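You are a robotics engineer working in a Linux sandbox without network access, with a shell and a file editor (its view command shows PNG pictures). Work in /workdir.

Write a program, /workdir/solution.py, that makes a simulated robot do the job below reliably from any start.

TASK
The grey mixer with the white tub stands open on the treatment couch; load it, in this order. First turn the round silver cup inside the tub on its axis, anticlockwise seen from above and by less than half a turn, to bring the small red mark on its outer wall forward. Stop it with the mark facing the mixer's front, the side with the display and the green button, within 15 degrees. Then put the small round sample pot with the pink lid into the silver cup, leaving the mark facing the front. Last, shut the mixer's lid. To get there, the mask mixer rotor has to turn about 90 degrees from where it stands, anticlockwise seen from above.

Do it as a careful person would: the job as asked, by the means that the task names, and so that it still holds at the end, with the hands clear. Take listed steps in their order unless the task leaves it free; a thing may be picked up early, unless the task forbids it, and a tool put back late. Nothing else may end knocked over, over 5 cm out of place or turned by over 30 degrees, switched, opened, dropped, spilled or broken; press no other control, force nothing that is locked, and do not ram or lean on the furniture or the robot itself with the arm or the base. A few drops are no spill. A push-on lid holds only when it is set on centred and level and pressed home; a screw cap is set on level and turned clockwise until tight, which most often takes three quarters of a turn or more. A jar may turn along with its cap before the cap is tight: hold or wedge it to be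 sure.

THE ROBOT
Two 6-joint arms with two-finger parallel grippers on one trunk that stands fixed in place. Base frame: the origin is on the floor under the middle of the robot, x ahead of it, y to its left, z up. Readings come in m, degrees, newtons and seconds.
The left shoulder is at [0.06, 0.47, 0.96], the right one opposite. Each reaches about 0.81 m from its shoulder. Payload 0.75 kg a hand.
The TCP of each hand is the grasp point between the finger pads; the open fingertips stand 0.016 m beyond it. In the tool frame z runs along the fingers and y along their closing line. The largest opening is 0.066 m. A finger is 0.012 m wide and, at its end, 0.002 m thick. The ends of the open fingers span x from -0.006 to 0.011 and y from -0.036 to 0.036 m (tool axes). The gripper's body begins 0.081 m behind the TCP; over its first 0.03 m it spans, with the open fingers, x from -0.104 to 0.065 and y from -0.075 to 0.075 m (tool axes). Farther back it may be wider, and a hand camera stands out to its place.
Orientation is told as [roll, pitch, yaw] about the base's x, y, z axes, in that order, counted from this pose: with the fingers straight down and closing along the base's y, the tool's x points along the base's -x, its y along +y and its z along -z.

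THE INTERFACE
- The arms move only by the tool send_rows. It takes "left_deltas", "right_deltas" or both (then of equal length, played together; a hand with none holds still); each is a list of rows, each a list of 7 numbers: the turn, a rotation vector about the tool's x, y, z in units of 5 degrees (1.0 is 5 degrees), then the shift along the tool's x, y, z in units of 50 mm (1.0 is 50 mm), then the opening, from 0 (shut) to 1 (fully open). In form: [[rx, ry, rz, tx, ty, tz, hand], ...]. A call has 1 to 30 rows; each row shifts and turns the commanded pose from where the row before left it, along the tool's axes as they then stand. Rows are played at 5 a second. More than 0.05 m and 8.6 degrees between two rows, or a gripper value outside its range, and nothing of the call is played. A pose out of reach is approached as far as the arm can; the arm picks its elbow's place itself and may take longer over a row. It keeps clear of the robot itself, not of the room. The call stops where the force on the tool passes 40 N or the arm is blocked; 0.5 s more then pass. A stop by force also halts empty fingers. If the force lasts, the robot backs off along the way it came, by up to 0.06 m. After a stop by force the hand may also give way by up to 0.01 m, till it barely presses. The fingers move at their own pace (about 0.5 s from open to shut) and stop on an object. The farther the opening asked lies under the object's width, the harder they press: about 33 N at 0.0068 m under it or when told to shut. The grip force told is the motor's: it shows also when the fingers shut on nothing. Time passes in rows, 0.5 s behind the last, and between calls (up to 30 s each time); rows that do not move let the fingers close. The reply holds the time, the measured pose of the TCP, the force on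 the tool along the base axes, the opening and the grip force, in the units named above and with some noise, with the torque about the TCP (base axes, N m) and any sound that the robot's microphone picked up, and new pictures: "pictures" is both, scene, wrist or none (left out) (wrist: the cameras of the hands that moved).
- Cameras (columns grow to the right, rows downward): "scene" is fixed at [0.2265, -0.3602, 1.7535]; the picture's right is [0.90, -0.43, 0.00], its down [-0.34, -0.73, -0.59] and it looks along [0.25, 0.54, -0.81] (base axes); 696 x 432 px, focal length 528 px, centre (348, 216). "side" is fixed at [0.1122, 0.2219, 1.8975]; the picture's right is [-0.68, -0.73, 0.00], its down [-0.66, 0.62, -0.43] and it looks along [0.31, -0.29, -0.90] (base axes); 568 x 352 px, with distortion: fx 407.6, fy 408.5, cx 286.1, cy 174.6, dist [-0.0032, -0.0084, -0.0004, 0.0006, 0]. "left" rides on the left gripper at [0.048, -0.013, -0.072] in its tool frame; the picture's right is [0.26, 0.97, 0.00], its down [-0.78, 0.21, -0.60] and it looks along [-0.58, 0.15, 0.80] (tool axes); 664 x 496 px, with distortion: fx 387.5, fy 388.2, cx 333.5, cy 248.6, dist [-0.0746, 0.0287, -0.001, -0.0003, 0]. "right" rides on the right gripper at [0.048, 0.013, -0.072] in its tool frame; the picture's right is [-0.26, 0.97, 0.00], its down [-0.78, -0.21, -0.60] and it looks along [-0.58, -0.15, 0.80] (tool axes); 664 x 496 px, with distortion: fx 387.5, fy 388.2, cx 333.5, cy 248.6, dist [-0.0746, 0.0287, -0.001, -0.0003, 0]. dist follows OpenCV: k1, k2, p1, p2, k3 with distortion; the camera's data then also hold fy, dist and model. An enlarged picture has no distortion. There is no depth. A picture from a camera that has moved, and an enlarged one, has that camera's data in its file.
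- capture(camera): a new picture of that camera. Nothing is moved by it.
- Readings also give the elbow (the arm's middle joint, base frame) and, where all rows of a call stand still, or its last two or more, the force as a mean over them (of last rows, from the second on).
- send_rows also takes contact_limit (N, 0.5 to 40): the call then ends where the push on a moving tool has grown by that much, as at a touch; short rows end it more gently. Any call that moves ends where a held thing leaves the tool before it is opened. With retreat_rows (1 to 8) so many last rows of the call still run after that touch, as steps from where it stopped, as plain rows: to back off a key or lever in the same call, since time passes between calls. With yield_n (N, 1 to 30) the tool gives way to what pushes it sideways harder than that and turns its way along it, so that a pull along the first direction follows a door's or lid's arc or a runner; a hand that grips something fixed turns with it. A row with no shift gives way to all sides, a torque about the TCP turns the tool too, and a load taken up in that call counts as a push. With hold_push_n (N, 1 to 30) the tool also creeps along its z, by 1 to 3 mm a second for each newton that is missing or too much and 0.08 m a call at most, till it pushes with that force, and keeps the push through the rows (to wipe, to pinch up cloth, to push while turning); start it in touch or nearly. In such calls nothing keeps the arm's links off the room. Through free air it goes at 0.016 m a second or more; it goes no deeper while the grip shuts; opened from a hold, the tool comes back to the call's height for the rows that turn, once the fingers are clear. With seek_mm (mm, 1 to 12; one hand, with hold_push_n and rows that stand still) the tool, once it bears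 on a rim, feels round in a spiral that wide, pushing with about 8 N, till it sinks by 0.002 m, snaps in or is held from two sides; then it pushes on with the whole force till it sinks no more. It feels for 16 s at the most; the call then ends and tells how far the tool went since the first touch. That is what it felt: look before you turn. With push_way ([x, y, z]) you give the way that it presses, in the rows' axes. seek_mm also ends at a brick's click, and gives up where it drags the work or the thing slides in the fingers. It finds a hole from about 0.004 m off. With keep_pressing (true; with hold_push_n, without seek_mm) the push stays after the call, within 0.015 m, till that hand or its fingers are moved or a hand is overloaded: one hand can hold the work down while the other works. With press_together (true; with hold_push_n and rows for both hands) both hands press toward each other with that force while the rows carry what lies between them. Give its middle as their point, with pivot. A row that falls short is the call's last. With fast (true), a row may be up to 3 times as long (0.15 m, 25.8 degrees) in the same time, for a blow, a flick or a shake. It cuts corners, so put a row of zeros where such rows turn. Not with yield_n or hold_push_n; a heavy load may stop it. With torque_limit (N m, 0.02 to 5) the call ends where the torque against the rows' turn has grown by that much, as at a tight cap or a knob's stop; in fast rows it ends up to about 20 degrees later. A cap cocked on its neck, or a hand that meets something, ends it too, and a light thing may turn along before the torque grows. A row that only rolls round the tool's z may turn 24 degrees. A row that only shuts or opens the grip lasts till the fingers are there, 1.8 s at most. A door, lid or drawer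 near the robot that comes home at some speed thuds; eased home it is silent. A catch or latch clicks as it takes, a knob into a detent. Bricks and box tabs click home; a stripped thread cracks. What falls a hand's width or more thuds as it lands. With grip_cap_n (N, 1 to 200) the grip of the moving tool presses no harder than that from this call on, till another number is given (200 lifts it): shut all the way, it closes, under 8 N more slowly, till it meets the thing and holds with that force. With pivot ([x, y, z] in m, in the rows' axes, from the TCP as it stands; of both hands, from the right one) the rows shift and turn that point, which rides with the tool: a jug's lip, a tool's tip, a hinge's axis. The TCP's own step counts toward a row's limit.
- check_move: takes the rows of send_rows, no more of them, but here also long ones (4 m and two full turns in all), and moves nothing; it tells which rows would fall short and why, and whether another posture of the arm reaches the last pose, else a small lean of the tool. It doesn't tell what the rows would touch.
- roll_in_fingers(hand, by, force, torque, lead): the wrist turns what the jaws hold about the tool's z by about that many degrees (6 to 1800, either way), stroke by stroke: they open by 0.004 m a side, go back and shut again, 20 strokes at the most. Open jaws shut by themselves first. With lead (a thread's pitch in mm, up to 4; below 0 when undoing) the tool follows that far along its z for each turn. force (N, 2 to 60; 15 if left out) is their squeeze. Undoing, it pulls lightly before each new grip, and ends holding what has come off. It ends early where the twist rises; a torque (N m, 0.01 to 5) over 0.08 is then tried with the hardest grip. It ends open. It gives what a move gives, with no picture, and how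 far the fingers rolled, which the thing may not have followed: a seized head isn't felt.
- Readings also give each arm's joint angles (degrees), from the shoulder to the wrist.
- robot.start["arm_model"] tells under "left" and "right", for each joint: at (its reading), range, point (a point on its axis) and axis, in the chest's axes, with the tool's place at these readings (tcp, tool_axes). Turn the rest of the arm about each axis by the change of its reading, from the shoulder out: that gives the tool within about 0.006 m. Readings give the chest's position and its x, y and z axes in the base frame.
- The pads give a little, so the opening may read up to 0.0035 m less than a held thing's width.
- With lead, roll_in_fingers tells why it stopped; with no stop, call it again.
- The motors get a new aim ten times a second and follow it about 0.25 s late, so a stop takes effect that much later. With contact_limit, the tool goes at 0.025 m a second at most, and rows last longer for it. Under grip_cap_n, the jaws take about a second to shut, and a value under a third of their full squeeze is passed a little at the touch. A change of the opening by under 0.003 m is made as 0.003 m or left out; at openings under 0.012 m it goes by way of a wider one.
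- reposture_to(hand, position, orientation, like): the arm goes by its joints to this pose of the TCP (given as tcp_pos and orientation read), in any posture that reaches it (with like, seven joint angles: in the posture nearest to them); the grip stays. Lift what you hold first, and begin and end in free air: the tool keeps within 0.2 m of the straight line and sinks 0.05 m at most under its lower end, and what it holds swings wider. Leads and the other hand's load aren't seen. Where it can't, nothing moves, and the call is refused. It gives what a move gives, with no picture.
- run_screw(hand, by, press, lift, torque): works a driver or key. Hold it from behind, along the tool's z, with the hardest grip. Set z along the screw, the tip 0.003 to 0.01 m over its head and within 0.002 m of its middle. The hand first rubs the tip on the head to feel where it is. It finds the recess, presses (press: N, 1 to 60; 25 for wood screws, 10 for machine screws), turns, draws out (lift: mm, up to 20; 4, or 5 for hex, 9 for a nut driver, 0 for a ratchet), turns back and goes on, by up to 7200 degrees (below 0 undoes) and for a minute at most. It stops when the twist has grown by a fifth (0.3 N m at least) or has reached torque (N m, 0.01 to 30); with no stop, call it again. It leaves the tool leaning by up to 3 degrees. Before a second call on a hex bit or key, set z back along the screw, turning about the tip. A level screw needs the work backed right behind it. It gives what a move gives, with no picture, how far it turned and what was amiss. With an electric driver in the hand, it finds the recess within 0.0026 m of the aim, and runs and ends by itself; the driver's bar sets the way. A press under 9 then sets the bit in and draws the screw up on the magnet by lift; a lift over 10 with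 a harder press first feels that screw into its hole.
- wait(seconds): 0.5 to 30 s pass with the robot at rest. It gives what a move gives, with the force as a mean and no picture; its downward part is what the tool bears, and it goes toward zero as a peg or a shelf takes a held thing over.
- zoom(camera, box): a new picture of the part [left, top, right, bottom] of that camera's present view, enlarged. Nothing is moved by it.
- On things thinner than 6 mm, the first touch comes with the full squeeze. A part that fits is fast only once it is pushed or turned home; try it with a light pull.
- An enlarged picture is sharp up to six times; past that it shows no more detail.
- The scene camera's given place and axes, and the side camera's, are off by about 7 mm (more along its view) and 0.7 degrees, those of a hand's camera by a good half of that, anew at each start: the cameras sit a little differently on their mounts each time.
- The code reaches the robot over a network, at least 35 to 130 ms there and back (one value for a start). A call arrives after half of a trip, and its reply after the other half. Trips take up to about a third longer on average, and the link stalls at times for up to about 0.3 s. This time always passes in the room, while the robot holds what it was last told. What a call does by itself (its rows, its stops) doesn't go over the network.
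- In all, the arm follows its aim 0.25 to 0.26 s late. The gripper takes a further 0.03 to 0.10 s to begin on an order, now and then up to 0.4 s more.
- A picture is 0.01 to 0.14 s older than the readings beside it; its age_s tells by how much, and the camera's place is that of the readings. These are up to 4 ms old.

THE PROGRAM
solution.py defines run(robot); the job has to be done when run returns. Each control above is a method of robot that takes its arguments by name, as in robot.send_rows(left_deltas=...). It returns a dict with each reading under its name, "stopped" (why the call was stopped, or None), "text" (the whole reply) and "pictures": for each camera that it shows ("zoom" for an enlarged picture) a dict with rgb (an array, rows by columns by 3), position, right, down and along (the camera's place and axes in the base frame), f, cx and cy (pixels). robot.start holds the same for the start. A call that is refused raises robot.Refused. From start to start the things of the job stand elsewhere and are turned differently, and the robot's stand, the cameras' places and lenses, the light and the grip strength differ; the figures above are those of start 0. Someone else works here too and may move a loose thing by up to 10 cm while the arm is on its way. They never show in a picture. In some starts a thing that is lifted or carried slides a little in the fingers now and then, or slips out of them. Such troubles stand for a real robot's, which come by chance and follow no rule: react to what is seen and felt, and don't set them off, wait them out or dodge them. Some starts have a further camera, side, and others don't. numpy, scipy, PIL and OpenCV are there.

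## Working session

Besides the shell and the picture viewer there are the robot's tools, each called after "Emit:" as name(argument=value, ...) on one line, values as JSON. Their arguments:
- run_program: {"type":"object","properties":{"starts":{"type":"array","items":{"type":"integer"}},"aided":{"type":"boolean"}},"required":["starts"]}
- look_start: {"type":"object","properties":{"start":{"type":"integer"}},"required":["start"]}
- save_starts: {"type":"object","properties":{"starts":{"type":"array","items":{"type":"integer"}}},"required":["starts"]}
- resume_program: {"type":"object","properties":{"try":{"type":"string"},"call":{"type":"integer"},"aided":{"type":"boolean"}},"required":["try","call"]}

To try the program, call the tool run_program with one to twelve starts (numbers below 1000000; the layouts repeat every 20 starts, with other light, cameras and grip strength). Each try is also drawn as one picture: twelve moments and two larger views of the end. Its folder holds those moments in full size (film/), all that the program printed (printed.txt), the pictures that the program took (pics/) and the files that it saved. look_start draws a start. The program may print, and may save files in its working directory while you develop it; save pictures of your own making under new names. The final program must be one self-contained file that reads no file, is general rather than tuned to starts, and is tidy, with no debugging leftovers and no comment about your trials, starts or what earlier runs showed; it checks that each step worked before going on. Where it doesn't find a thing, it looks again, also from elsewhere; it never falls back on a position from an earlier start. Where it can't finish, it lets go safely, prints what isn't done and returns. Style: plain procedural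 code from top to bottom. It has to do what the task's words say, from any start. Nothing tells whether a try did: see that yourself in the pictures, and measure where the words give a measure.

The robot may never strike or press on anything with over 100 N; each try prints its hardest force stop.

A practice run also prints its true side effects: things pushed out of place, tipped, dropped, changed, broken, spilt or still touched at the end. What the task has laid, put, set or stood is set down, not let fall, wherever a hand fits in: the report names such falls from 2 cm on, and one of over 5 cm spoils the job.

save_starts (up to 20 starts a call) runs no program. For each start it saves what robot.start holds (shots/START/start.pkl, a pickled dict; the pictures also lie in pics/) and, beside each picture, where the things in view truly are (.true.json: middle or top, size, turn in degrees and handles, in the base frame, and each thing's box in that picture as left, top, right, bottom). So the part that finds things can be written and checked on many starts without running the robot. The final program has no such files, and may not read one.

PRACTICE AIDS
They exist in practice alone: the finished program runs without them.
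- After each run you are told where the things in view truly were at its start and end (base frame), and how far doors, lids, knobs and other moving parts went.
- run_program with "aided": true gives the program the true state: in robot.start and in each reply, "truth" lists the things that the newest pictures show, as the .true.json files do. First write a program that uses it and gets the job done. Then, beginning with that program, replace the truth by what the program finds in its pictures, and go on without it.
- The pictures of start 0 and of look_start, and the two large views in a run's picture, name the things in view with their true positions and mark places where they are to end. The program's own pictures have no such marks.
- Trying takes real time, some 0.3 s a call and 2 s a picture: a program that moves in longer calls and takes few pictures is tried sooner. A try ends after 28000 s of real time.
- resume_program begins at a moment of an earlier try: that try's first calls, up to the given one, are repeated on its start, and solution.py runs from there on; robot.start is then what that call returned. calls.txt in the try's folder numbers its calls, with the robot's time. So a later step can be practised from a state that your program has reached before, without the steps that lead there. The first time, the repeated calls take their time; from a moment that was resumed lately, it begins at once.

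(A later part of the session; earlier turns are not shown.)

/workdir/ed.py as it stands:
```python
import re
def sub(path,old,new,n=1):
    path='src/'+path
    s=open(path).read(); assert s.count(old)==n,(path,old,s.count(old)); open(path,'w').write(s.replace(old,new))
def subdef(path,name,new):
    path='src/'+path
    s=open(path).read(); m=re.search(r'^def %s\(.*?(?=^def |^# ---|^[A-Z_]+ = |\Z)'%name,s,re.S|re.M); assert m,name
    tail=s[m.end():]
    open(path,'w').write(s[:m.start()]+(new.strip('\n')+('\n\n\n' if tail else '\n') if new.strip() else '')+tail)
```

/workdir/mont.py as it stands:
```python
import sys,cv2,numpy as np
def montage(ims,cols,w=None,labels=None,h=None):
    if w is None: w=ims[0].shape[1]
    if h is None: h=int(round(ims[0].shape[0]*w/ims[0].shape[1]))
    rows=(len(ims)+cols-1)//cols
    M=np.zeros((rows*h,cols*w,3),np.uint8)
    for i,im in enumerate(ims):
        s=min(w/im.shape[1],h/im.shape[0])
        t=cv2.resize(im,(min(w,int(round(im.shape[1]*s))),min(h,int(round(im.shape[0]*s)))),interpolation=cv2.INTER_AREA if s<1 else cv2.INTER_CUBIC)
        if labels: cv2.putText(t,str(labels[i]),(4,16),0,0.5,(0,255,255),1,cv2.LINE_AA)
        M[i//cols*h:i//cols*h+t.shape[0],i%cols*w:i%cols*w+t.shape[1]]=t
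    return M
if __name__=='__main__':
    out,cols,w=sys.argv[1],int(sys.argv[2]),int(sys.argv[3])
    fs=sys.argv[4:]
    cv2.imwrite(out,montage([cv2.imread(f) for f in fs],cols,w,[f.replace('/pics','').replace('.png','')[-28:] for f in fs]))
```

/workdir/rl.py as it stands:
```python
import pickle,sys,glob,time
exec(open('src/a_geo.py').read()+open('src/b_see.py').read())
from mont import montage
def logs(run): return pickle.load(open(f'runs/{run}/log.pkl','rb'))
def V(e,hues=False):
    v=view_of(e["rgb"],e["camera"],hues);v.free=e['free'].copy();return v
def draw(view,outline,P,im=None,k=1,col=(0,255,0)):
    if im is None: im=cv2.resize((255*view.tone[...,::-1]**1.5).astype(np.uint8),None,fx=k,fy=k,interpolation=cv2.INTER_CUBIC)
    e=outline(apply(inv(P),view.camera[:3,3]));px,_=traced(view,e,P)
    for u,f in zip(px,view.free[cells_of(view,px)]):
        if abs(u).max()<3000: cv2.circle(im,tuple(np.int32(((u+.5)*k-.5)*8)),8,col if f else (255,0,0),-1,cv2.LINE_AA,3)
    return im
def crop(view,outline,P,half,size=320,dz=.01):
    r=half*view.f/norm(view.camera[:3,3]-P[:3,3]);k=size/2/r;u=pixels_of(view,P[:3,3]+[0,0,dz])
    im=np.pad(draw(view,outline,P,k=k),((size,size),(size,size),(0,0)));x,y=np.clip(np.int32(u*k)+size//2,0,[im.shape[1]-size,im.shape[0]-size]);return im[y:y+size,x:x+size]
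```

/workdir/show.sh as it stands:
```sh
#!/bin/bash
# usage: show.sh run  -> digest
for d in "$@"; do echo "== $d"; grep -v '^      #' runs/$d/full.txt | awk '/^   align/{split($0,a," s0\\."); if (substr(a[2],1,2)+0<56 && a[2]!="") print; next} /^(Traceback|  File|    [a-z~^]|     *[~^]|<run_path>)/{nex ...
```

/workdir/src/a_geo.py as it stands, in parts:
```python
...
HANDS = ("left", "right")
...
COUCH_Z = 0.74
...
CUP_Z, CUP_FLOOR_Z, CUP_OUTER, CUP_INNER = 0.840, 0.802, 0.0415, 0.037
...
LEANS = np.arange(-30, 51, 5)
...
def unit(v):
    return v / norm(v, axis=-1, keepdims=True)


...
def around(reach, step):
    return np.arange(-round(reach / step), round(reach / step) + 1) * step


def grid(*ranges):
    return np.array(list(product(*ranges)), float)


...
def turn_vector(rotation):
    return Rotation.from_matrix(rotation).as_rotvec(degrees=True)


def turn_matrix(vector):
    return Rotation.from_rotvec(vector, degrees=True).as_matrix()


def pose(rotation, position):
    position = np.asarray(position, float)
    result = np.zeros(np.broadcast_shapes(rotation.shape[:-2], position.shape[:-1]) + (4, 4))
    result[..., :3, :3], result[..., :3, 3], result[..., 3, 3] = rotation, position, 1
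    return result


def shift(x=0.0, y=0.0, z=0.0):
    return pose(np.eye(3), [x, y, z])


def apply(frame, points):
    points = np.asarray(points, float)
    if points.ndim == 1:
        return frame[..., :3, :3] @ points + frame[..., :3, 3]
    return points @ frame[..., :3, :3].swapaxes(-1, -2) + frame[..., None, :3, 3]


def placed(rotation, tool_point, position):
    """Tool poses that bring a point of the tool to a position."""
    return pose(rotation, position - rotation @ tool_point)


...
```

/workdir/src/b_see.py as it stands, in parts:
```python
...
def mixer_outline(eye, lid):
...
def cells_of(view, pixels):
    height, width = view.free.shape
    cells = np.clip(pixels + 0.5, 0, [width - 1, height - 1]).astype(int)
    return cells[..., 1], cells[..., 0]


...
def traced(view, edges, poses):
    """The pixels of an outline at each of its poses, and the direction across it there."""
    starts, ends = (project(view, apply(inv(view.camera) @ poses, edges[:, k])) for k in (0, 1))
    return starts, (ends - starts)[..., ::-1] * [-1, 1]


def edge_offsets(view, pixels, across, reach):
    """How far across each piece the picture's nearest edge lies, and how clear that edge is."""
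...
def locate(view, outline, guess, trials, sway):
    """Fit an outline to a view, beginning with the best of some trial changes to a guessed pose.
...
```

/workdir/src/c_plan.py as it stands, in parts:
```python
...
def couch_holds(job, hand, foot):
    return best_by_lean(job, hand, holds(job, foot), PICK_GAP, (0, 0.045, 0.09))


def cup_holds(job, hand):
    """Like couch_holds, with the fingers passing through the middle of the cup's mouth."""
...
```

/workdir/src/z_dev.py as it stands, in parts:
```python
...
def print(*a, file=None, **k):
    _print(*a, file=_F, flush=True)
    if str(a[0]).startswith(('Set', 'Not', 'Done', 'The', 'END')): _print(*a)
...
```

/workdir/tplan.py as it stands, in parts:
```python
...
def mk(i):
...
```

```bash
cd /workdir && ./show.sh 009_start9; ./show.sh 009_start5 | head -24
```

```text
== 009_start9
MIXER [ 0.526 -0.042] yaw 45.3 [0.523, -0.042, 0.8] ['0.96', '0.90']
MARK #6 92.0 true 90.0
SWING right 8.8 4 22.0 lean 20@ 169 hd 349 cl  2 b 39 r  12 z0.844
     reach miss [2.1, 1.1, -6.2] 6.6
     reach miss [-0.8, -1.5, -8.9] 9.1
     reach miss [1.0, -0.8, -7.7] 7.8
     reach miss [2.9, 0.1, -6.5] 7.1
MARK #49 172.5 true 172.3
SWING right 7.1 1 7.5 lean 20@ 176 hd 356 cl  2 b 40 r   1 z0.844
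     reach miss [0.8, 2.5, -5.2] 5.8
MARK #64 179.0 true 179.0
POT #71 [0.4321, 0.0514, 0.7383] [0.424, 0.057, 0.749] 0 ['36/0.76p', '36/0.74p', '35/0.74p', '34/0.70p']
CARRY right 12.4 lean 30@ 140 hd 140 cl 22 b 33 r-111 z0.761 -> lean 25@ 190 hd 190 cl  7 b 46 r 161 z0.835 None
POT #77 [0.4354, 0.0489, 0.7405] [0.424, 0.057, 0.749] 0 ['40/0.83p']
POT #80 [0.4326, 0.05, 0.7418] [0.424, 0.057, 0.749] 0 ['37/0.76p']
     reach miss [0.2, -1.7, -5.0] 5.3
     reach miss [4.8, 0.4, 0.1] 4.8
   align #92 right near n37 s0.53 off [2.0, -1.6, 4.2] tw [-0.6, -1.7, 1.1] jump [-0.2, 0.6, 3.4] lid 85 M [0.5267, -0.0486] [0.523, -0.042, 0.8] 84.9
     reach miss [-1.1, -1.9, -2.3] 3.2
     reach miss [2.5, -1.7, 1.9] 3.5
POT #103 [0.5305, -0.043, 0.8017] [0.526, -0.038, 0.812] 0 ['45/0.93p']
MARK #105 186.0 true 185.7
LID
     reach miss [-4.0, 3.0, -8.2] 9.6
   align #116 left far n92 s0.50 off [8.9, 2.8, -2.4] tw [0.4, 3.2, 2.5] jump [0.0, 0.0, 0.0] lid 0 M [0.5267, -0.0486] [0.523, -0.042, 0.8] -0.0
Setback (shut the lid): the mixer is not where it was
MIXER [ 0.525 -0.039] yaw 44.7 [0.523, -0.042, 0.8] ['0.96', '0.90']
LID
     reach miss [-1.1, -3.4, 1.3] 3.8
     reach miss [-2.8, -0.1, 3.3] 4.4
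   align #134 left far n90 s0.49 off [0.0, 0.0, 0.7] tw [1.0, 5.3, 1.1] jump [0.0, 0.0, 0.0] lid 0 M [0.5143, -0.0484] [0.523, -0.042, 0.8] -0.0
Setback (shut the lid): the mixer is not where it was
MIXER [ 0.525 -0.039] yaw 44.7 [0.523, -0.042, 0.8] ['0.96', '0.90']
LID
     reach miss [2.8, -6.3, -9.5] 11.7
     reach miss [2.0, 2.5, -0.7] 3.2
     reach miss [-2.2, 1.0, 1.8] 3.0
     reach miss [-5.1, 2.4, -12.7] 13.9
   align #148 left far n89 s0.47 off [0.0, 0.0, -0.2] tw [1.2, 5.8, 1.2] jump [0.0, 0.0, 0.0] lid 0 M [0.5132, -0.0479] [0.523, -0.042, 0.8] -0.0
Setback (shut the lid): the mixer is not where it was
MIXER [ 0.526 -0.04 ] yaw 44.6 [0.523, -0.042, 0.8] ['0.96', '0.90']
LID
     reach miss [1.8, -6.4, -8.3] 10.7
     reach miss [2.5, 2.1, -0.4] 3.3
     reach miss [-2.2, 1.6, 2.8] 3.9
     reach miss [-6.1, 2.3, -8.8] 10.9
   align #162 left far n94 s0.55 off [3.4, 2.8, 8.2] tw [1.5, 5.7, 2.1] jump [3.4, 2.8, 9.3] lid 30 M [0.5132, -0.0478] [0.523, -0.042, 0.8] -0.0
     reach miss [3.5, 0.8, -0.2] 3.6
     reach miss [-4.6, 2.7, -8.5] 10.1
   align #172 left far n96 s0.53 off [4.7, -0.3, -1.7] tw [1.6, 4.4, 2.5] jump [1.3, -3.2, -10.0] lid 90 M [0.5132, -0.0478] [0.523, -0.042, 0.8] -0.0
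     reach miss [-0.2, 0.5, -3.6] 3.6
     reach miss [-3.7, 2.6, -8.6] 9.7
   align #187 left far n91 s0.50 off [4.7, -0.3, -1.7] tw [1.6, 4.4, 2.5] jump [0.0, 0.0, 0.0] lid 0 M [0.5132, -0.0478] [0.523, -0.042, 0.8] -0.0
Setback (shut the lid): the mixer is not where it was
MIXER [ 0.525 -0.039] yaw 44.7 [0.523, -0.042, 0.8] ['0.96', '0.90']
LID
     reach miss [2.9, 2.0, -0.2] 3.6
     reach miss [-1.5, 1.1, 2.6] 3.1
     reach miss [-3.5, -1.2, 10.3] 10.9
Done.
END t=420 calls=203 cpu=54
#113 t214.5 l n7 [0.4525, -0.0325, 0.9249] F [0.4, 0.4, 0.7] g 0.0 25.8 q [54, 39, 0, 63, -9, 44, 40] R 275.7 stopped in row 4 (left hand): the force on the tool changed by as much as was asked; the commanded pose now lies on the row's line, as far along
#130 t250.6 l n8 [0.4528, -0.0347, 0.924] F [8.5, -12.6, 4.4] g 0.0 24.7 q [54, 45, 0, 48, -7, 61, 40] R 275.7 stopped in row 3 (left hand): the force on the tool changed by as much as was asked; the commanded pose now lies on the row's line, as far alon
#145 t285.9 l n8 [0.4474, -0.0356, 0.9236] F [16.7, -24.1, 8.2] g 0.0 25.9 q [54, 45, 0, 49, -7, 60, 39] R 275.7 stopped in row 2 (left hand): the force on the tool changed by as much as was asked; the commanded pose now lies on the row's line, as far al
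#159 t319.5 l n7 [0.4485, -0.0341, 0.9243] F [-14.5, 19.4, -5.7] g 0.0 22.7 q [54, 45, 0, 49, -7, 61, 39] R 275.7 stopped in row 3 (left hand): the force on the tool changed by as much as was asked; the commanded pose now lies on the row's line, as far a
#169 t340.3 l n11 [0.4534, -0.0394, 0.924] F [-13.1, 17.8, -4.7] g 0.0 25.6 q [54, 45, 0, 48, -7, 59, 38] R 275.7 stopped in row 5 (left hand): the force on the tool changed by as much as was asked; the commanded pose now lies on the row's line, as far a
#184 t373.5 l n6 [0.4491, -0.031, 0.9236] F [-10.8, 14.4, -4.0] g 0.0 25.5 q [53, 44, 0, 51, -5, 59, 37] R 275.7 stopped in row 4 (left hand): the force on the tool changed by as much as was asked; the commanded pose now lies on the row's line, as far al
#198 t407.7 l n7 [0.4488, -0.0336, 0.9239] F [-6.1, 8.1, -1.9] g 0.0 25.3 q [54, 45, 0, 49, -8, 61, 39] R 275.7 stopped in row 4 (left hand): the force on the tool changed by as much as was asked; the commanded pose now lies on the row's line, as far alo
== 009_start5
MIXER [ 0.484 -0.054] yaw -0.7 [0.49, -0.05, 0.8] ['0.97', '0.98']
MARK #5 91.0 true 90.0
SWING right 5.3 4 22.2 lean 12@ 184 hd 158 cl  8 b 37 r-106 z0.843
     reach miss [-1.7, -0.1, -7.1] 7.3
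   align #22 right near n34 s0.54 off [-3.0, -0.7, 5.1] tw [3.0, 1.1, 2.7] jump [-0.2, -2.3, 3.4] lid 85 M [0.4893, -0.052] [0.491, -0.051, 0.8] 84.9
     reach miss [-3.0, 1.0, -6.6] 7.3
     reach miss [0.5, -1.0, -5.2] 5.3
     reach miss [-0.6, -3.9, -3.5] 5.3
MARK #51 184.0 true 185.3
POT #58 [0.4713, 0.085, 0.7377] [0.475, 0.09, 0.749] 0 ['40/0.83p', '23/0.49', '21/0.52', '22/0.46']
Setback (put the sample pot into the cup): no way to carry the pot from where it lies
MIXER [ 0.485 -0.056] yaw -2.0 [0.491, -0.051, 0.8] ['0.97', '0.98']
POT #66 [0.4708, 0.0876, 0.7402] [0.475, 0.09, 0.749] 0 ['40/0.84p', '23/0.49', '23/0.48', '20/0.42']
Setback (put the sample pot into the cup): no way to carry the pot from where it lies
MIXER [ 0.485 -0.056] yaw -2.0 [0.491, -0.051, 0.8] ['0.97', '0.98']
POT #74 [0.471, 0.0867, 0.7371] [0.475, 0.09, 0.749] 0 ['38/0.78p', '24/0.50', '15/0.58', '20/0.41']
Setback (put the sample pot into the cup): no way to carry the pot from where it lies
MIXER [ 0.485 -0.056] yaw -2.0 [0.491, -0.051, 0.8] ['0.97', '0.98']
POT #82 [0.4708, 0.0875, 0.7361] [0.475, 0.09, 0.749] 0 ['42/0.88p', '26/0.54', '26/0.53', '24/0.51']
Setback (put the sample pot into the cup): no way to carry the pot from where it lies
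MIXER [ 0.485 -0.056] yaw -2.0 [0.491, -0.051, 0.8] ['0.97', '0.98']
POT #90 [0.4708, 0.0871, 0.7372] [0.475, 0.09, 0.749] 0 ['40/0.83p', '23/0.47', '22/0.46', '22/0.46']
Setback (put the sample pot into the cup): no way to carry the pot from where it lies
```

```bash
cd /workdir && python mont.py /tmp/m.png 3 560 runs/009_start0/o090_align.jpg runs/009_start1/o096_align.jpg runs/009_start10/o047_align.jpg runs/009_start9/o116_align.jpg runs/009_start9/o162_align.jpg $(ls runs/009_start0/o16*_align.jpg | tail -1)
```

```text
(no output)
```

View /tmp/m.png

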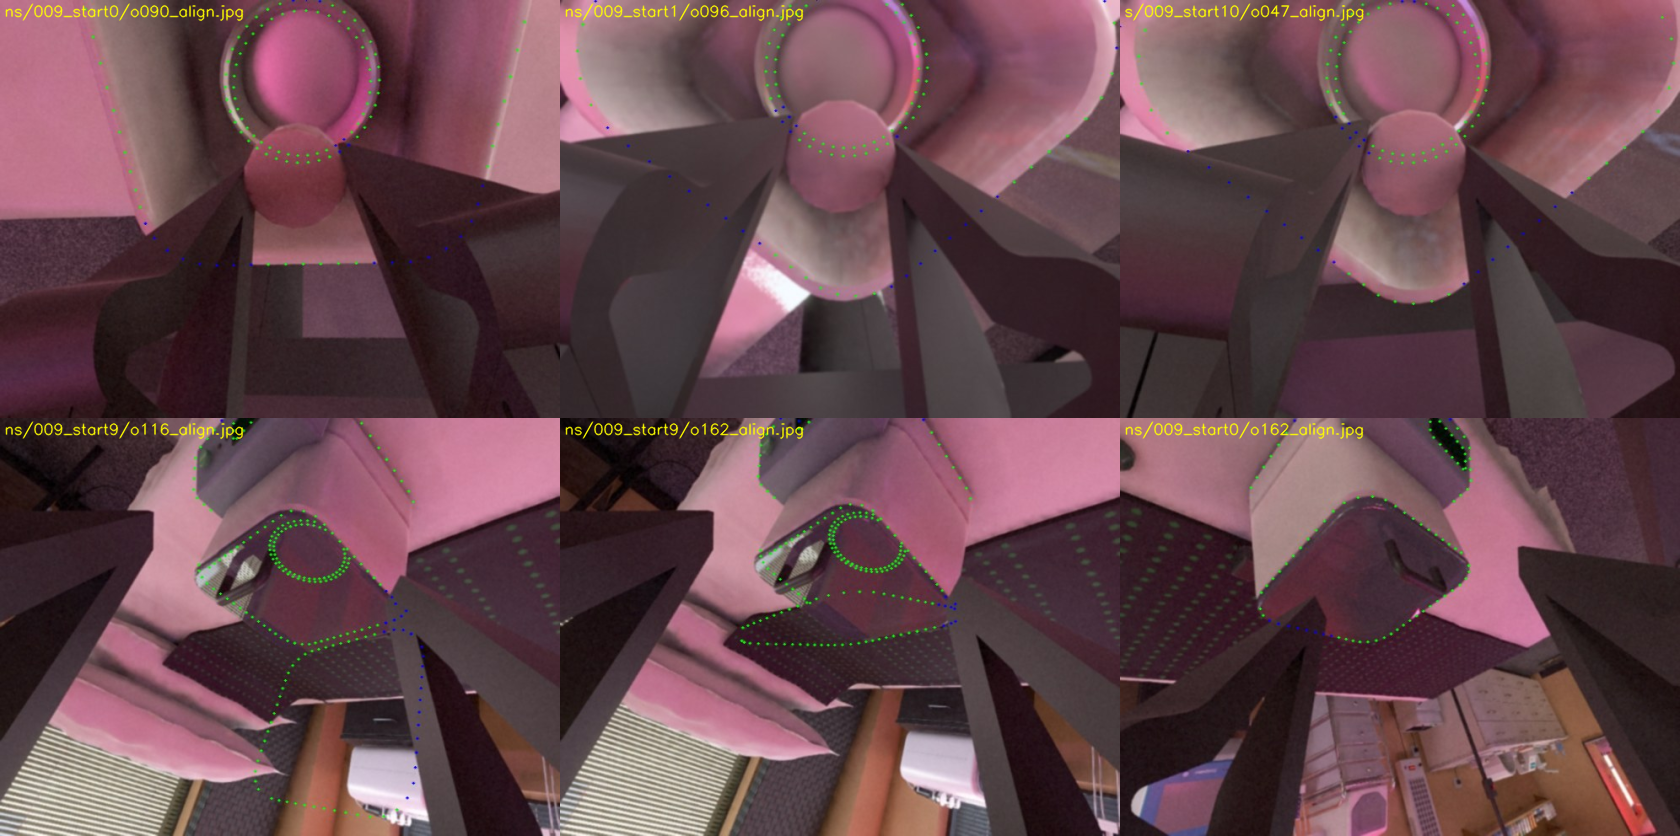

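```bash
cd /workdir && cat > t_lid.py <<'E'
from rl import *
for run in sys.argv[1:]:
    for e in logs(run):
        if e['tag']!='align' or e['lid']!=0 or e['near']: continue
        view=V(e);M=e['mixer']
        distance = norm(view.camera[:3, 3] - apply(M, [0, 0, CUP_Z]));steps = around(0.06, 0.009 * distance)
        trials = grid(around(6, 3), steps, steps, around(0.008, 0.008));out=[]
        for lid in (0,2,4,7,10,20,30,60,85):
            f=locate(view, lambda eye: mixer_outline(eye, lid), M, trials, (3, 3, 0.02, 0.01))
            f=locate(view, lambda eye: mixer_outline(eye, lid), f.pose, np.zeros((1,4)), (3, 3, 0.02, 0.01))
            out.append('%d:%.0f/%.2f'%(lid,f.count,f.share))
        print(run,e['n'],np.round(apply(inv(M),view.camera[:3,3]),2),*out)
E
cat > t_near.py <<'E'
from rl import *
ims=[]
for run in sys.argv[1:]:
    for e in logs(run):
        if e['tag']!='align' or not e['near']: continue
        view=V(e);M=e['mixer']
        distance = norm(view.camera[:3, 3] - apply(M, [0, 0, CUP_Z]));steps = around(0.02, 0.009 * distance)
        trials = grid([0], steps, steps, around(0.008, 0.004));sway=(1,1,.005,.005);o=lambda eye: mixer_outline(eye, 85)
        def fit2(g,tr,sw): 
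            f=locate(view,o,g,tr,sw);return locate(view,o,f.pose,np.zeros((1,4)),sw)
        f0=fit2(M,trials,sway)
        if f0.share>.6: continue
        fs=[fit2(f0.pose@shift(x,y,z),np.zeros((1,4)),sway) for x,y,z in grid(*[[-.003,0,.003]]*3)]
        f1=max(fs,key=merit);f2=fit2(M,trials,(3,3,.01,.01))
        c=lambda f:'%.0f/%.2f %s'%(f.count,f.share,np.round(1000*(apply(f.pose,[0,0,CUP_Z])-apply(M,[0,0,CUP_Z])),1))
        print(run,e['n'],'d%.2f'%distance,c(f0),'|',c(f1),np.round(turn_vector(f1.pose[:3,:3]@M[:3,:3].T),1),'|',c(f2))
        ims.append(draw(view,o,f1.pose))
cv2.imwrite('/tmp/m.png',montage(ims[:9],3,560))
E
export OMP_NUM_THREADS=1; python t_lid.py 009_start9 009_start0 009_start1 009_start10 > /tmp/l.txt & python t_near.py 009_start0 009_start1 009_start10 009_start9 009_start5; wait; cat /tmp/l.txt
```

```text
009_start0 90 d0.18 39/0.41 [ 2.8 -7.1 -7.7] | 61/0.67 [ 6.5 -5.8 -2.4] [-0.4 -0.8 -1.1] | 38/0.40 [ 2.9 -6.9 -7.5]
009_start1 96 d0.18 26/0.34 [-0.1 -3.7 -5.2] | 48/0.68 [1.4 0.7 0. ] [ 0.3 -0.  -0. ] | 28/0.34 [-0.4 -3.7 -6.3]
009_start10 47 d0.18 28/0.32 [-1.2  0.5 -4.3] | 34/0.46 [ 6.2 -1.  -4.3] [ 0.7  0.5 -0.5] | 28/0.35 [-0.4  0.1 -4. ]
009_start10 89 d0.18 29/0.34 [-1.9 -0.1 -3.3] | 50/0.69 [2.8 1.2 3.2] [-0.6 -0.2  0.8] | 30/0.33 [-3.   0.7 -2.3]
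009_start9 92 d0.14 37/0.53 [ 1.   0.1 -3. ] | 53/0.78 [ 0.4 -0.2 -0.3] [ 0.7 -0.2 -0.3] | 53/0.77 [ 0.1 -0.7 -0.1]
009_start5 22 d0.12 34/0.54 [ 1.   0.8 -3.2] | 56/0.95 [ 0.7 -1.2 -0.4] [-0.3 -0.2 -0.4] | 37/0.58 [ 0.6  0.9 -2.8]
009_start9 116 [-0.15  0.21  1.08] 0:57/0.75 2:48/0.63 4:44/0.58 7:41/0.54 10:37/0.49 20:31/0.32 30:83/0.47 60:76/0.41 85:92/0.50
009_start9 122 [-0.09  0.08  1.12] 0:41/0.77 2:41/0.78 4:41/0.78 7:42/0.78 10:41/0.78 20:39/0.59 30:39/0.51 60:61/0.27 85:48/0.28
009_start9 134 [-0.15  0.21  1.08] 0:53/0.70 2:47/0.63 4:43/0.58 7:36/0.50 10:36/0.52 20:46/0.39 30:86/0.50 60:72/0.39 85:81/0.45
009_start9 140 [-0.09  0.08  1.11] 0:39/0.78 2:43/0.88 4:43/0.87 7:42/0.85 10:29/0.64 20:26/0.50 30:23/0.41 60:65/0.36 85:63/0.36
009_start9 148 [-0.15  0.21  1.08] 0:55/0.71 2:47/0.62 4:48/0.64 7:44/0.57 10:42/0.55 20:48/0.40 30:72/0.43 60:71/0.38 85:93/0.51
009_start9 154 [-0.09  0.08  1.11] 0:41/0.78 2:41/0.78 4:41/0.78 7:41/0.78 10:45/0.85 20:40/0.68 30:22/0.40 60:69/0.37 85:66/0.37
009_start9 162 [-0.15  0.21  1.08] 0:55/0.75 2:51/0.70 4:43/0.61 7:40/0.58 10:39/0.55 20:39/0.33 30:94/0.55 60:63/0.34 85:69/0.40
009_start9 172 [-0.15  0.21  1.08] 0:56/0.70 2:52/0.67 4:49/0.62 7:46/0.58 10:44/0.56 20:38/0.38 30:87/0.50 60:89/0.48 85:81/0.44
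009_start9 187 [-0.15  0.21  1.08] 0:58/0.69 2:52/0.62 4:47/0.56 7:50/0.58 10:44/0.55 20:44/0.49 30:91/0.50 60:91/0.46 85:74/0.40
009_start9 193 [-0.09  0.08  1.13] 0:40/0.78 2:41/0.78 4:38/0.72 7:37/0.71 10:38/0.74 20:41/0.62 30:37/0.49 60:58/0.31 85:49/0.28
009_start9 202 [-0.15  0.21  1.07] 0:58/0.75 2:48/0.63 4:46/0.62 7:43/0.56 10:41/0.54 20:44/0.37 30:80/0.46 60:80/0.43 85:71/0.43
009_start0 162 [-0.15 -0.2   1.08] 0:63/0.80 2:50/0.65 4:44/0.57 7:46/0.58 10:38/0.46 20:41/0.50 30:72/0.37 60:75/0.39 85:86/0.44
009_start1 161 [-0.15  0.2   1.08] 0:59/0.72 2:47/0.58 4:45/0.56 7:44/0.54 10:38/0.48 20:43/0.49 30:71/0.38 60:74/0.39 85:73/0.41
009_start10 152 [-0.15  0.2   1.08] 0:57/0.74 2:45/0.59 4:39/0.53 7:42/0.56 10:38/0.47 20:44/0.48 30:86/0.47 60:70/0.38 85:68/0.39
```

View /tmp/m.png

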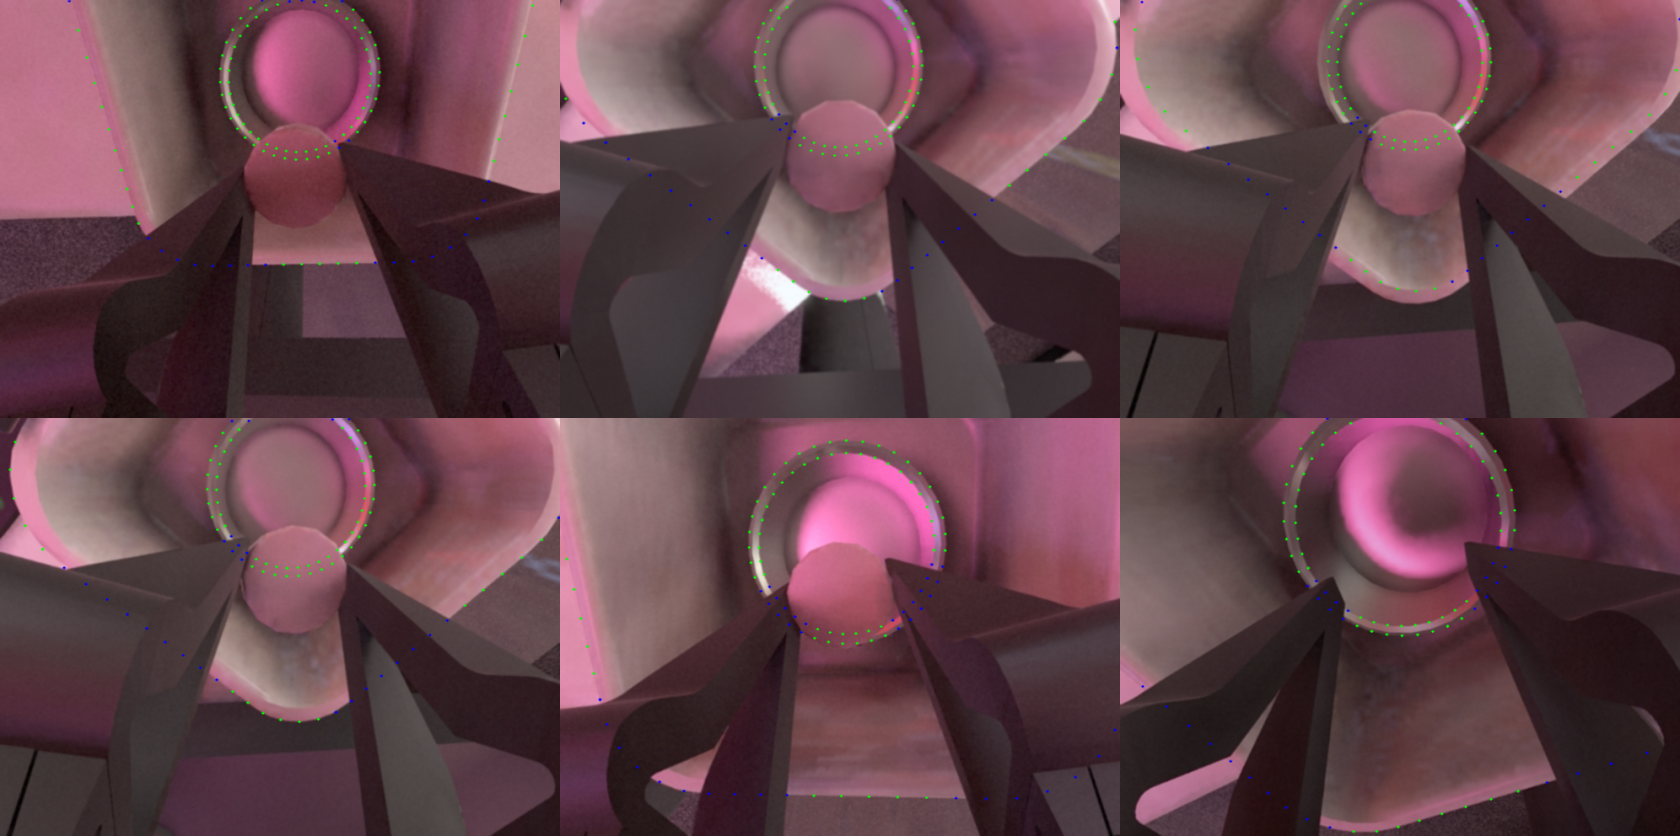

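```bash
cd /workdir && python - <<'E'
from ed import *
subdef('b_see.py','locate','''
def locate(view, outline, guess, trials, sway, starts=1):
    """Fit an outline to a view, starting from the best few of some trial changes to a guessed pose.

    A trial is a turn about z and a shift. Sway tells how far off the guess may be: in tilt, in
    turn, sideways and in height. The fit holds the pose, the number of pieces that lie on an edge,
    and their share of the pieces in sight.
    """
    edges = outline(apply(inv(guess), view.camera[:3, 3]))
    pivot = edges.mean((0, 1))
    sway = np.array(sway)[[0, 0, 1, 2, 2, 3]]

    def poses(changes):
        return guess @ placed(turn_matrix(changes[..., :3]), pivot, pivot + changes[..., 3:])

    def refined(change):
        for reach in (9, 7, 5, 4, 3, 3, 3):
            pixels, across = traced(view, edges, poses(change + 1e-4 * np.eye(7, 6, -1) * sway))
            across, in_sight = unit(across[0] + 1e-12), view.free[cells_of(view, pixels[0])]
            offsets, clearness = edge_offsets(view, pixels[0], across, reach)
            slopes = ((pixels[1:] - pixels[0]) * across).sum(2) / 1e-4
            step = np.zeros(6)
            for _ in range(8):
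                misses = offsets - step @ slopes
                weighted = slopes * in_sight * clearness ** 2 / (1 + (5 * misses / reach) ** 2)
                step = np.linalg.solve(weighted @ slopes.T + np.eye(6),
                                       weighted @ offsets - change / sway)
            change = change + step * sway
        count = (in_sight * clearness * np.exp(-(misses / 1.2) ** 2)).sum()
        return SimpleNamespace(pose=poses(change), count=count, share=count / max(in_sight.sum(), 1))

    trials = np.pad(trials, ((0, 0), (2, 0)))
    scores = []
    for batch in np.array_split(trials, len(trials) // 1000 + 1):
        pixels, across = traced(view, edges[::1 + len(edges) // 130], poses(batch))
        ways = np.rint(np.arctan2(across[..., 1], across[..., 0]) * 12 / np.pi).astype(int) % 12
        cells = cells_of(view, pixels)
        scores += list((view.maps[(ways, *cells)] * view.free[cells]).sum(1))
    return max(map(refined, trials[np.argsort(scores)[-starts:]]), key=merit)
''')
E
cat > t_near.py <<'E'
from rl import *
R=[]
for run in sys.argv[1:]:
    for e in logs(run):
        if e['tag']!='align' or not e['near']: continue
        view=V(e);M=e['mixer']
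        distance = norm(view.camera[:3, 3] - apply(M, [0, 0, CUP_Z]));steps = around(0.02, 0.009 * distance)
        sway=(1,1,.005,.005);o=lambda eye: mixer_outline(eye, 85);row=[]
        for dz,k in ((.004,1),(.002,1),(.002,8),(.002,24),(.001,100)):
            t=time.time();f=locate(view,o,M,grid([0], steps, steps, around(0.008, dz)),sway,k);row.append(f.share)
        R.append(row)
        if max(row)-min(row)>.1 or max(row)<.6: print(run,e['n'],np.round(row,2))
print(len(R),np.mean(R,0).round(2),np.min(R,0).round(2))
E
cat > t_5.py <<'E'
from tplan import *
np.set_printoptions(precision=0,suppress=True,linewidth=170)
print(' '*22,LEANS)
for i in (5,9,13,0):
    s,job,foot=mk(i)
    for h in HANDS: print(i,h[0],'cup'.ljust(18),cup_holds(job,h)[0])
    for u,v in [(-.07,.115),(-.07,.125),(-.07,.14),(-.07,.16),(-.07,.19)]:
        for h in HANDS: print(i,h[0],str((u,v)).ljust(18),couch_holds(job,h,apply(job.mixer,[u,v,COUCH_Z]))[0][4:]) if i==5 or h=='right' and v in(.14,.16) else 0
E
export OMP_NUM_THREADS=1; python t_5.py > /tmp/l.txt & python t_near.py 009_start0 009_start1 009_start10 009_start9 009_start5; wait; cat /tmp/l.txt
```

```text
009_start0 90 [0.41 0.41 0.67 0.67 0.68]
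009_start1 65 [0.75 0.65 0.75 0.75 0.75]
009_start1 96 [0.33 0.33 0.38 0.68 0.68]
009_start10 47 [0.31 0.31 0.69 0.69 0.69]
009_start10 89 [0.34 0.34 0.68 0.68 0.69]
009_start9 92 [0.53 0.44 0.78 0.78 0.78]
009_start5 22 [0.51 0.95 0.95 0.95 0.95]
37 [0.73 0.73 0.77 0.79 0.79] [0.31 0.31 0.38 0.62 0.63]
                       [-30 -25 -20 -15 -10  -5   0   5  10  15  20  25  30  35  40  45  50]
5 l cup                [inf inf inf inf inf inf inf inf inf inf inf 14. inf inf inf inf inf]
5 r cup                [inf inf inf inf  9. inf inf inf  4.  4.  5.  8. inf inf inf inf inf]
5 l (-0.07, 0.115)     [inf inf inf inf inf inf  4.  2.  2.  3.  4.  5.  6.]
5 r (-0.07, 0.115)     [inf inf inf inf inf inf inf inf inf inf inf inf inf]
5 l (-0.07, 0.125)     [inf inf inf inf inf  3.  1.  2.  2.  3.  4.  5.  6.]
5 r (-0.07, 0.125)     [inf inf inf inf inf inf inf inf inf inf inf inf inf]
5 l (-0.07, 0.14)      [2. 2. 3. 2. 1. 1. 1. 2. 2. 3. 4. 5. 6.]
5 r (-0.07, 0.14)      [inf inf inf inf inf inf inf inf inf inf inf inf inf]
5 l (-0.07, 0.16)      [0. 0. 0. 0. 0. 1. 1. 2. 2. 3. 4. 5. 6.]
5 r (-0.07, 0.16)      [inf inf inf inf inf inf inf inf inf inf inf inf inf]
5 l (-0.07, 0.19)      [0. 0. 0. 0. 0. 1. 1. 2. 2. 3. 4. 5. 6.]
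5 r (-0.07, 0.19)      [inf inf inf inf inf inf inf inf inf inf inf inf inf]
9 l cup                [inf inf inf inf inf inf inf inf inf inf inf inf inf inf inf inf inf]
9 r cup                [inf inf inf inf inf inf inf inf inf  6.  6.  8. inf inf inf inf inf]
9 r (-0.07, 0.14)      [ 2.  4.  4.  2.  1.  1.  1.  2.  2.  3.  5. inf inf]
9 r (-0.07, 0.16)      [ 0.  1.  2.  0.  0.  1.  1.  2.  2.  3. inf inf inf]
13 l cup                [inf inf inf inf inf inf inf inf inf 13.  8.  8. inf inf inf inf inf]
13 r cup                [inf inf inf inf  7. inf inf  2.  2.  4.  5.  8. inf inf inf inf inf]
13 r (-0.07, 0.14)      [inf inf inf inf inf inf inf inf inf inf inf inf inf]
13 r (-0.07, 0.16)      [inf inf inf inf inf inf inf inf  7.  8. inf inf inf]
0 l cup                [inf inf inf inf inf inf inf inf inf inf inf inf inf inf inf inf inf]
0 r cup                [inf inf inf inf  7. inf inf  1.  2.  4.  5.  8. inf inf inf inf inf]
0 r (-0.07, 0.14)      [ 9. inf inf inf  6.  3.  2.  2.  3.  6. inf inf inf]
0 r (-0.07, 0.16)      [ 5. inf inf inf  7.  4.  3.  2.  3.  6. inf inf inf]
```

```bash
cd /workdir && grep '#[0-9]* t' runs/009_start9/full.txt | sed -n '3,24p' | cut -c7-130; echo; awk '/^POT #80/,/^POT #103/' runs/009_start9/full.txt | grep '#[0-9]* t' | cut -c7-130;  echo; awk '/^LID/,/^Done/' runs/009_start1/full.txt | grep '#[0-9]* t' | cut -c7-140
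```

```text
#7 t18.5 r n18 [0.4913, -0.0683, 0.9151] F [-18.4, -16.2, -2.3] g 0.04 0.0 q [43, 39, 0, 60, -2, 64, 13] R 180.0  
#8 t19.4 r n1 [0.4992, -0.0687, 0.9251] F [-18.8, -15.7, -3.0] g 0.04 0.1 q [43, 39, 0, 57, -2, 65, 12] R 180.0  
#10 t20.9 r n3 [0.5107, -0.0577, 0.8753] F [-17.4, -16.2, 0.3] g 0.04 0.0 q [43, 45, 0, 56, -2, 60, 12] R 180.0  
#12 t22.4 r n3 [0.5206, -0.0499, 0.8433] F [-17.3, -15.7, 2.4] g 0.04 0.1 q [43, 50, 0, 53, -2, 57, 12] R 180.0  
#13 t28.6 r n4 [0.5228, -0.0502, 0.8442] F [-15.5, -14.4, 5.4] g 0.055 0.0 q [43, 50, 0, 53, -3, 57, 12] R 178.9  
#14 t30.9 r n8 [0.5233, -0.0499, 0.8447] F [-24.1, -21.4, 1.9] g 0.0552 0.2 q [40, 50, 0, 52, 7, 58, -15] R 200.1  
#15 t32.5 r n4 [0.5241, -0.0491, 0.8438] F [-13.5, -12.0, 3.6] g 0.04 0.1 q [40, 51, 0, 52, 7, 58, -16] R 200.2  
#16 t33.7 r n3 [0.5176, -0.06, 0.8699] F [20.5, 18.9, -3.8] g 0.04 0.0 q [39, 46, 0, 55, 7, 60, -16] R 200.2  
#17 t35.7 r n6 [0.5125, -0.0593, 0.876] F [-8.2, -8.2, -5.4] g 0.04 0.0 q [43, 46, 0, 55, -2, 61, 12] R 200.2  
#19 t37.4 r n4 [0.5217, -0.0497, 0.849] F [-18.5, -18.5, 1.1] g 0.04 0.0 q [43, 50, 0, 51, -2, 59, 12] R 200.2  
#20 t38.2 r n1 [0.524, -0.0475, 0.847] F [4.0, 3.5, 5.4] g 0.04 0.1 q [43, 50, 0, 52, -3, 58, 12] R 200.2  
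#21 t39.3 r n1 [0.5229, -0.0491, 0.8438] F [0.4, 1.7, 6.0] g 0.04 0.0 q [43, 50, 0, 52, -3, 57, 12] R 200.2  
#22 t40.1 r n1 [0.5222, -0.0499, 0.8434] F [-2.6, -3.1, 3.9] g 0.04 0.1 q [43, 50, 0, 52, -3, 58, 12] R 200.2  
#23 t46.3 r n4 [0.522, -0.05, 0.8434] F [-9.5, -9.1, 2.2] g 0.0522 0.1 q [43, 51, 0, 52, -2, 58, 12] R 200.4  
#24 t48.6 r n8 [0.5224, -0.0502, 0.8439] F [-13.9, -12.4, 0.2] g 0.0522 0.0 q [40, 51, 0, 52, 6, 58, -15] R 221.3  
#25 t50.2 r n4 [0.521, -0.0515, 0.8411] F [-12.7, -10.7, 1.3] g 0.0393 0.1 q [40, 51, 0, 52, 7, 59, -16] R 221.7  
#26 t51.4 r n3 [0.5148, -0.0624, 0.8668] F [21.5, 18.4, -3.1] g 0.0393 0.0 q [39, 47, 0, 54, 6, 61, -16] R 224.4  
#27 t53.0 r n5 [0.5119, -0.0591, 0.8755] F [0.1, -0.7, -8.2] g 0.0393 0.1 q [43, 46, 0, 55, -2, 61, 11] R 224.4  
#29 t54.7 r n4 [0.5201, -0.0497, 0.8499] F [-18.0, -16.7, 1.5] g 0.0393 0.1 q [43, 50, 0, 52, -2, 58, 12] R 224.4  
#30 t55.5 r n1 [0.5217, -0.0482, 0.8454] F [-8.0, -7.6, 3.8] g 0.0393 0.1 q [43, 50, 0, 52, -2, 58, 12] R 224.4  
#31 t56.3 r n1 [0.5217, -0.0482, 0.8441] F [-6.6, -6.2, 3.3] g 0.0393 0.1 q [43, 50, 0, 52, -3, 58, 12] R 224.4  
#32 t57.2 r n1 [0.5209, -0.0501, 0.8427] F [-11.2, -9.8, 3.7] g 0.0393 0.1 q [43, 51, 0, 52, -2, 58, 12] R 224.4  

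#81 t149.8 r n4 [0.4187, 0.0475, 0.7642] F [-13.4, -23.1, 6.3] g 0.0559 0.0 q [62, 63, 0, 45, -26, 59, -110] R 269.0  
#82 t150.7 r n1 [0.4236, 0.0504, 0.7657] F [-9.4, -18.3, 5.5] g 0.0559 0.1 q [61, 64, 0, 43, -26, 59, -111] R 269.0  
#83 t151.7 r n2 [0.423, 0.0503, 0.7641] F [13.0, 25.5, -5.3] g 0.0559 0.1 q [61, 64, 0, 44, -26, 59, -111] R 269.0  
#84 t152.5 r n1 [0.4216, 0.0474, 0.7602] F [15.2, 26.9, -8.9] g 0.0559 0.1 q [61, 64, 0, 44, -26, 58, -110] R 269.0  
#85 t155.3 r n4 [0.4215, 0.0465, 0.7614] F [5.9, 11.1, -1.4] g 0.0297 12.5 q [61, 64, 0, 44, -26, 59, -111] R 269.0  
#86 t157.6 r n8 [0.3814, 0.0454, 0.8433] F [10.5, 22.5, -6.2] g 0.0297 13.0 q [65, 51, 0, 54, -26, 64, -109] R 269.0  
#87 t164.6 r n30 [0.4492, -0.0208, 0.9437] F [17.2, 21.4, 1.3] g 0.0297 12.9 q [51, 39, 0, 53, -6, 70, 27] R 269.0  
#88 t170.3 r n25 [0.4979, -0.0875, 0.9346] F [1.4, 1.9, 5.4] g 0.0297 12.9 q [37, 33, 0, 68, 11, 57, 159] R 269.0  
#90 t172.3 r n5 [0.5086, -0.0707, 0.8837] F [-15.1, -14.0, 1.9] g 0.0297 13.1 q [39, 39, 0, 66, 10, 51, 161] R 269.0  
#91 t173.2 r n1 [0.5118, -0.0649, 0.8878] F [-18.7, -15.7, -0.5] g 0.0297 13.1 q [39, 40, 0, 64, 9, 52, 162] R 269.0  
#93 t175.1 r n5 [0.5212, -0.0511, 0.847] F [-16.7, -14.5, 1.9] g 0.0297 13.0 q [40, 46, 0, 62, 9, 48, 160] R 269.0  
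#94 t176.5 r n4 [0.5257, -0.0431, 0.8308] F [-16.9, -14.7, 3.8] g 0.0297 12.8 q [40, 49, 0, 59, 10, 47, 160] R 269.0  
#95 t177.5 r n2 [0.526, -0.0428, 0.8323] F [15.5, 11.6, -2.3] g 0.0297 12.6 q [40, 49, 0, 58, 10, 48, 161] R 269.0  
#96 t178.5 r n1 [0.5255, -0.0452, 0.8302] F [14.5, 13.0, -4.2] g 0.0297 12.7 q [40, 49, 0, 59, 9, 47, 160] R 269.0  
#97 t179.9 r n4 [0.5259, -0.046, 0.8315] F [16.4, 14.3, -3.3] g 0.0375 0.1 q [40, 49, 0, 60, 9, 47, 161] R 269.3  
#98 t181.3 r n4 [0.5187, -0.0549, 0.8412] F [14.3, 13.7, -6.7] g 0.0375 0.1 q [39, 46, 0, 63, 9, 48, 161] R 275.7  
#99 t182.3 r n2 [0.5192, -0.0551, 0.8464] F [0.0, 0.3, -8.9] g 0.0375 0.1 q [39, 46, 0, 62, 10, 48, 160] R 275.7  
#100 t184.8 r n9 [0.5011, -0.0862, 0.9322] F [16.6, 13.1, -1.9] g 0.0375 0.0 q [38, 32, 0, 69, 10, 54, 160] R 275.7  
#101 t186.6 r n6 [0.4488, -0.0958, 1.0304] F [14.1, 11.5, 1.6] g 0.0655 0.1 q [42, 8, 0, 97, 9, 25, 136] R 275.7  

#150 t252.1 l n30 [0.3886, 0.119, 1.0906] F [10.7, -12.0, 5.0] g 0.0 23.3 q [45, 2, 0, 87, 4, 56, -55] R 271.8  
#151 t255.8 l n16 [0.4386, 0.194, 1.0486] F [-0.6, -0.4, 5.4] g 0.0 23.8 q [25, -1, 0, 105, 40, 42, -30] R 271.8  
#152 t256.6 l n1 [0.4356, 0.1972, 1.0362] F [2.1, 0.7, 5.1] g 0.0 23.4 q [25, -1, 0, 107, 39, 41, -30] R 271.8  
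#153 t257.6 l n2 [0.4325, 0.1944, 1.0326] F [11.5, -4.6, 2.8] g 0.0 22.6 q [26, -1, 0, 107, 39, 41, -29] R 271.8  
#154 t259.1 l n5 [0.4783, 0.145, 1.0296] F [-12.3, 7.8, -2.6] g 0.0 23.0 q [29, 10, 0, 92, 33, 41, -22] R 271.8  
#155 t259.9 l n1 [0.4798, 0.1417, 1.0337] F [-11.8, 6.1, -1.1] g 0.0 22.9 q [29, 11, 0, 92, 34, 41, -22] R 271.8  
#156 t266.5 l n30 [0.3918, 0.0577, 0.9815] F [-8.1, 12.0, -2.0] g 0.0 23.7 q [51, 16, 0, 88, 0, 45, 27] R 271.8  
#157 t272.7 l n28 [0.3786, 0.04, 0.9209] F [-8.8, 15.9, 2.6] g 0.0 22.5 q [55, 25, 0, 83, -5, 51, 39] R 271.8  heard: thud
#158 t274.1 l n6 [0.3796, 0.0374, 0.9208] F [0.2, 1.0, -0.1] g 0.0 23.8 q [55, 25, 0, 83, -5, 50, 39] R 271.8 stopped in row 4 (left h
#159 t275.5 l n4 [0.3742, 0.0336, 0.9732] F [1.9, -2.0, -7.3] g 0.0 23.0 q [55, 23, 0, 75, -4, 61, 38] R 271.8  
#160 t277.1 l n5 [0.264, 0.0417, 1.032] F [6.5, -16.7, 2.3] g 0.0659 0.0 q [73, 15, 0, 78, -22, 76, 43] R 271.8  
#162 t284.1 l n17 [0.3179, 0.4813, 1.1823] F [9.9, 0.3, 5.8] g 0.0659 0.1 q [-3, -14, 0, 81, 1, 113, -3] R 271.8  
```

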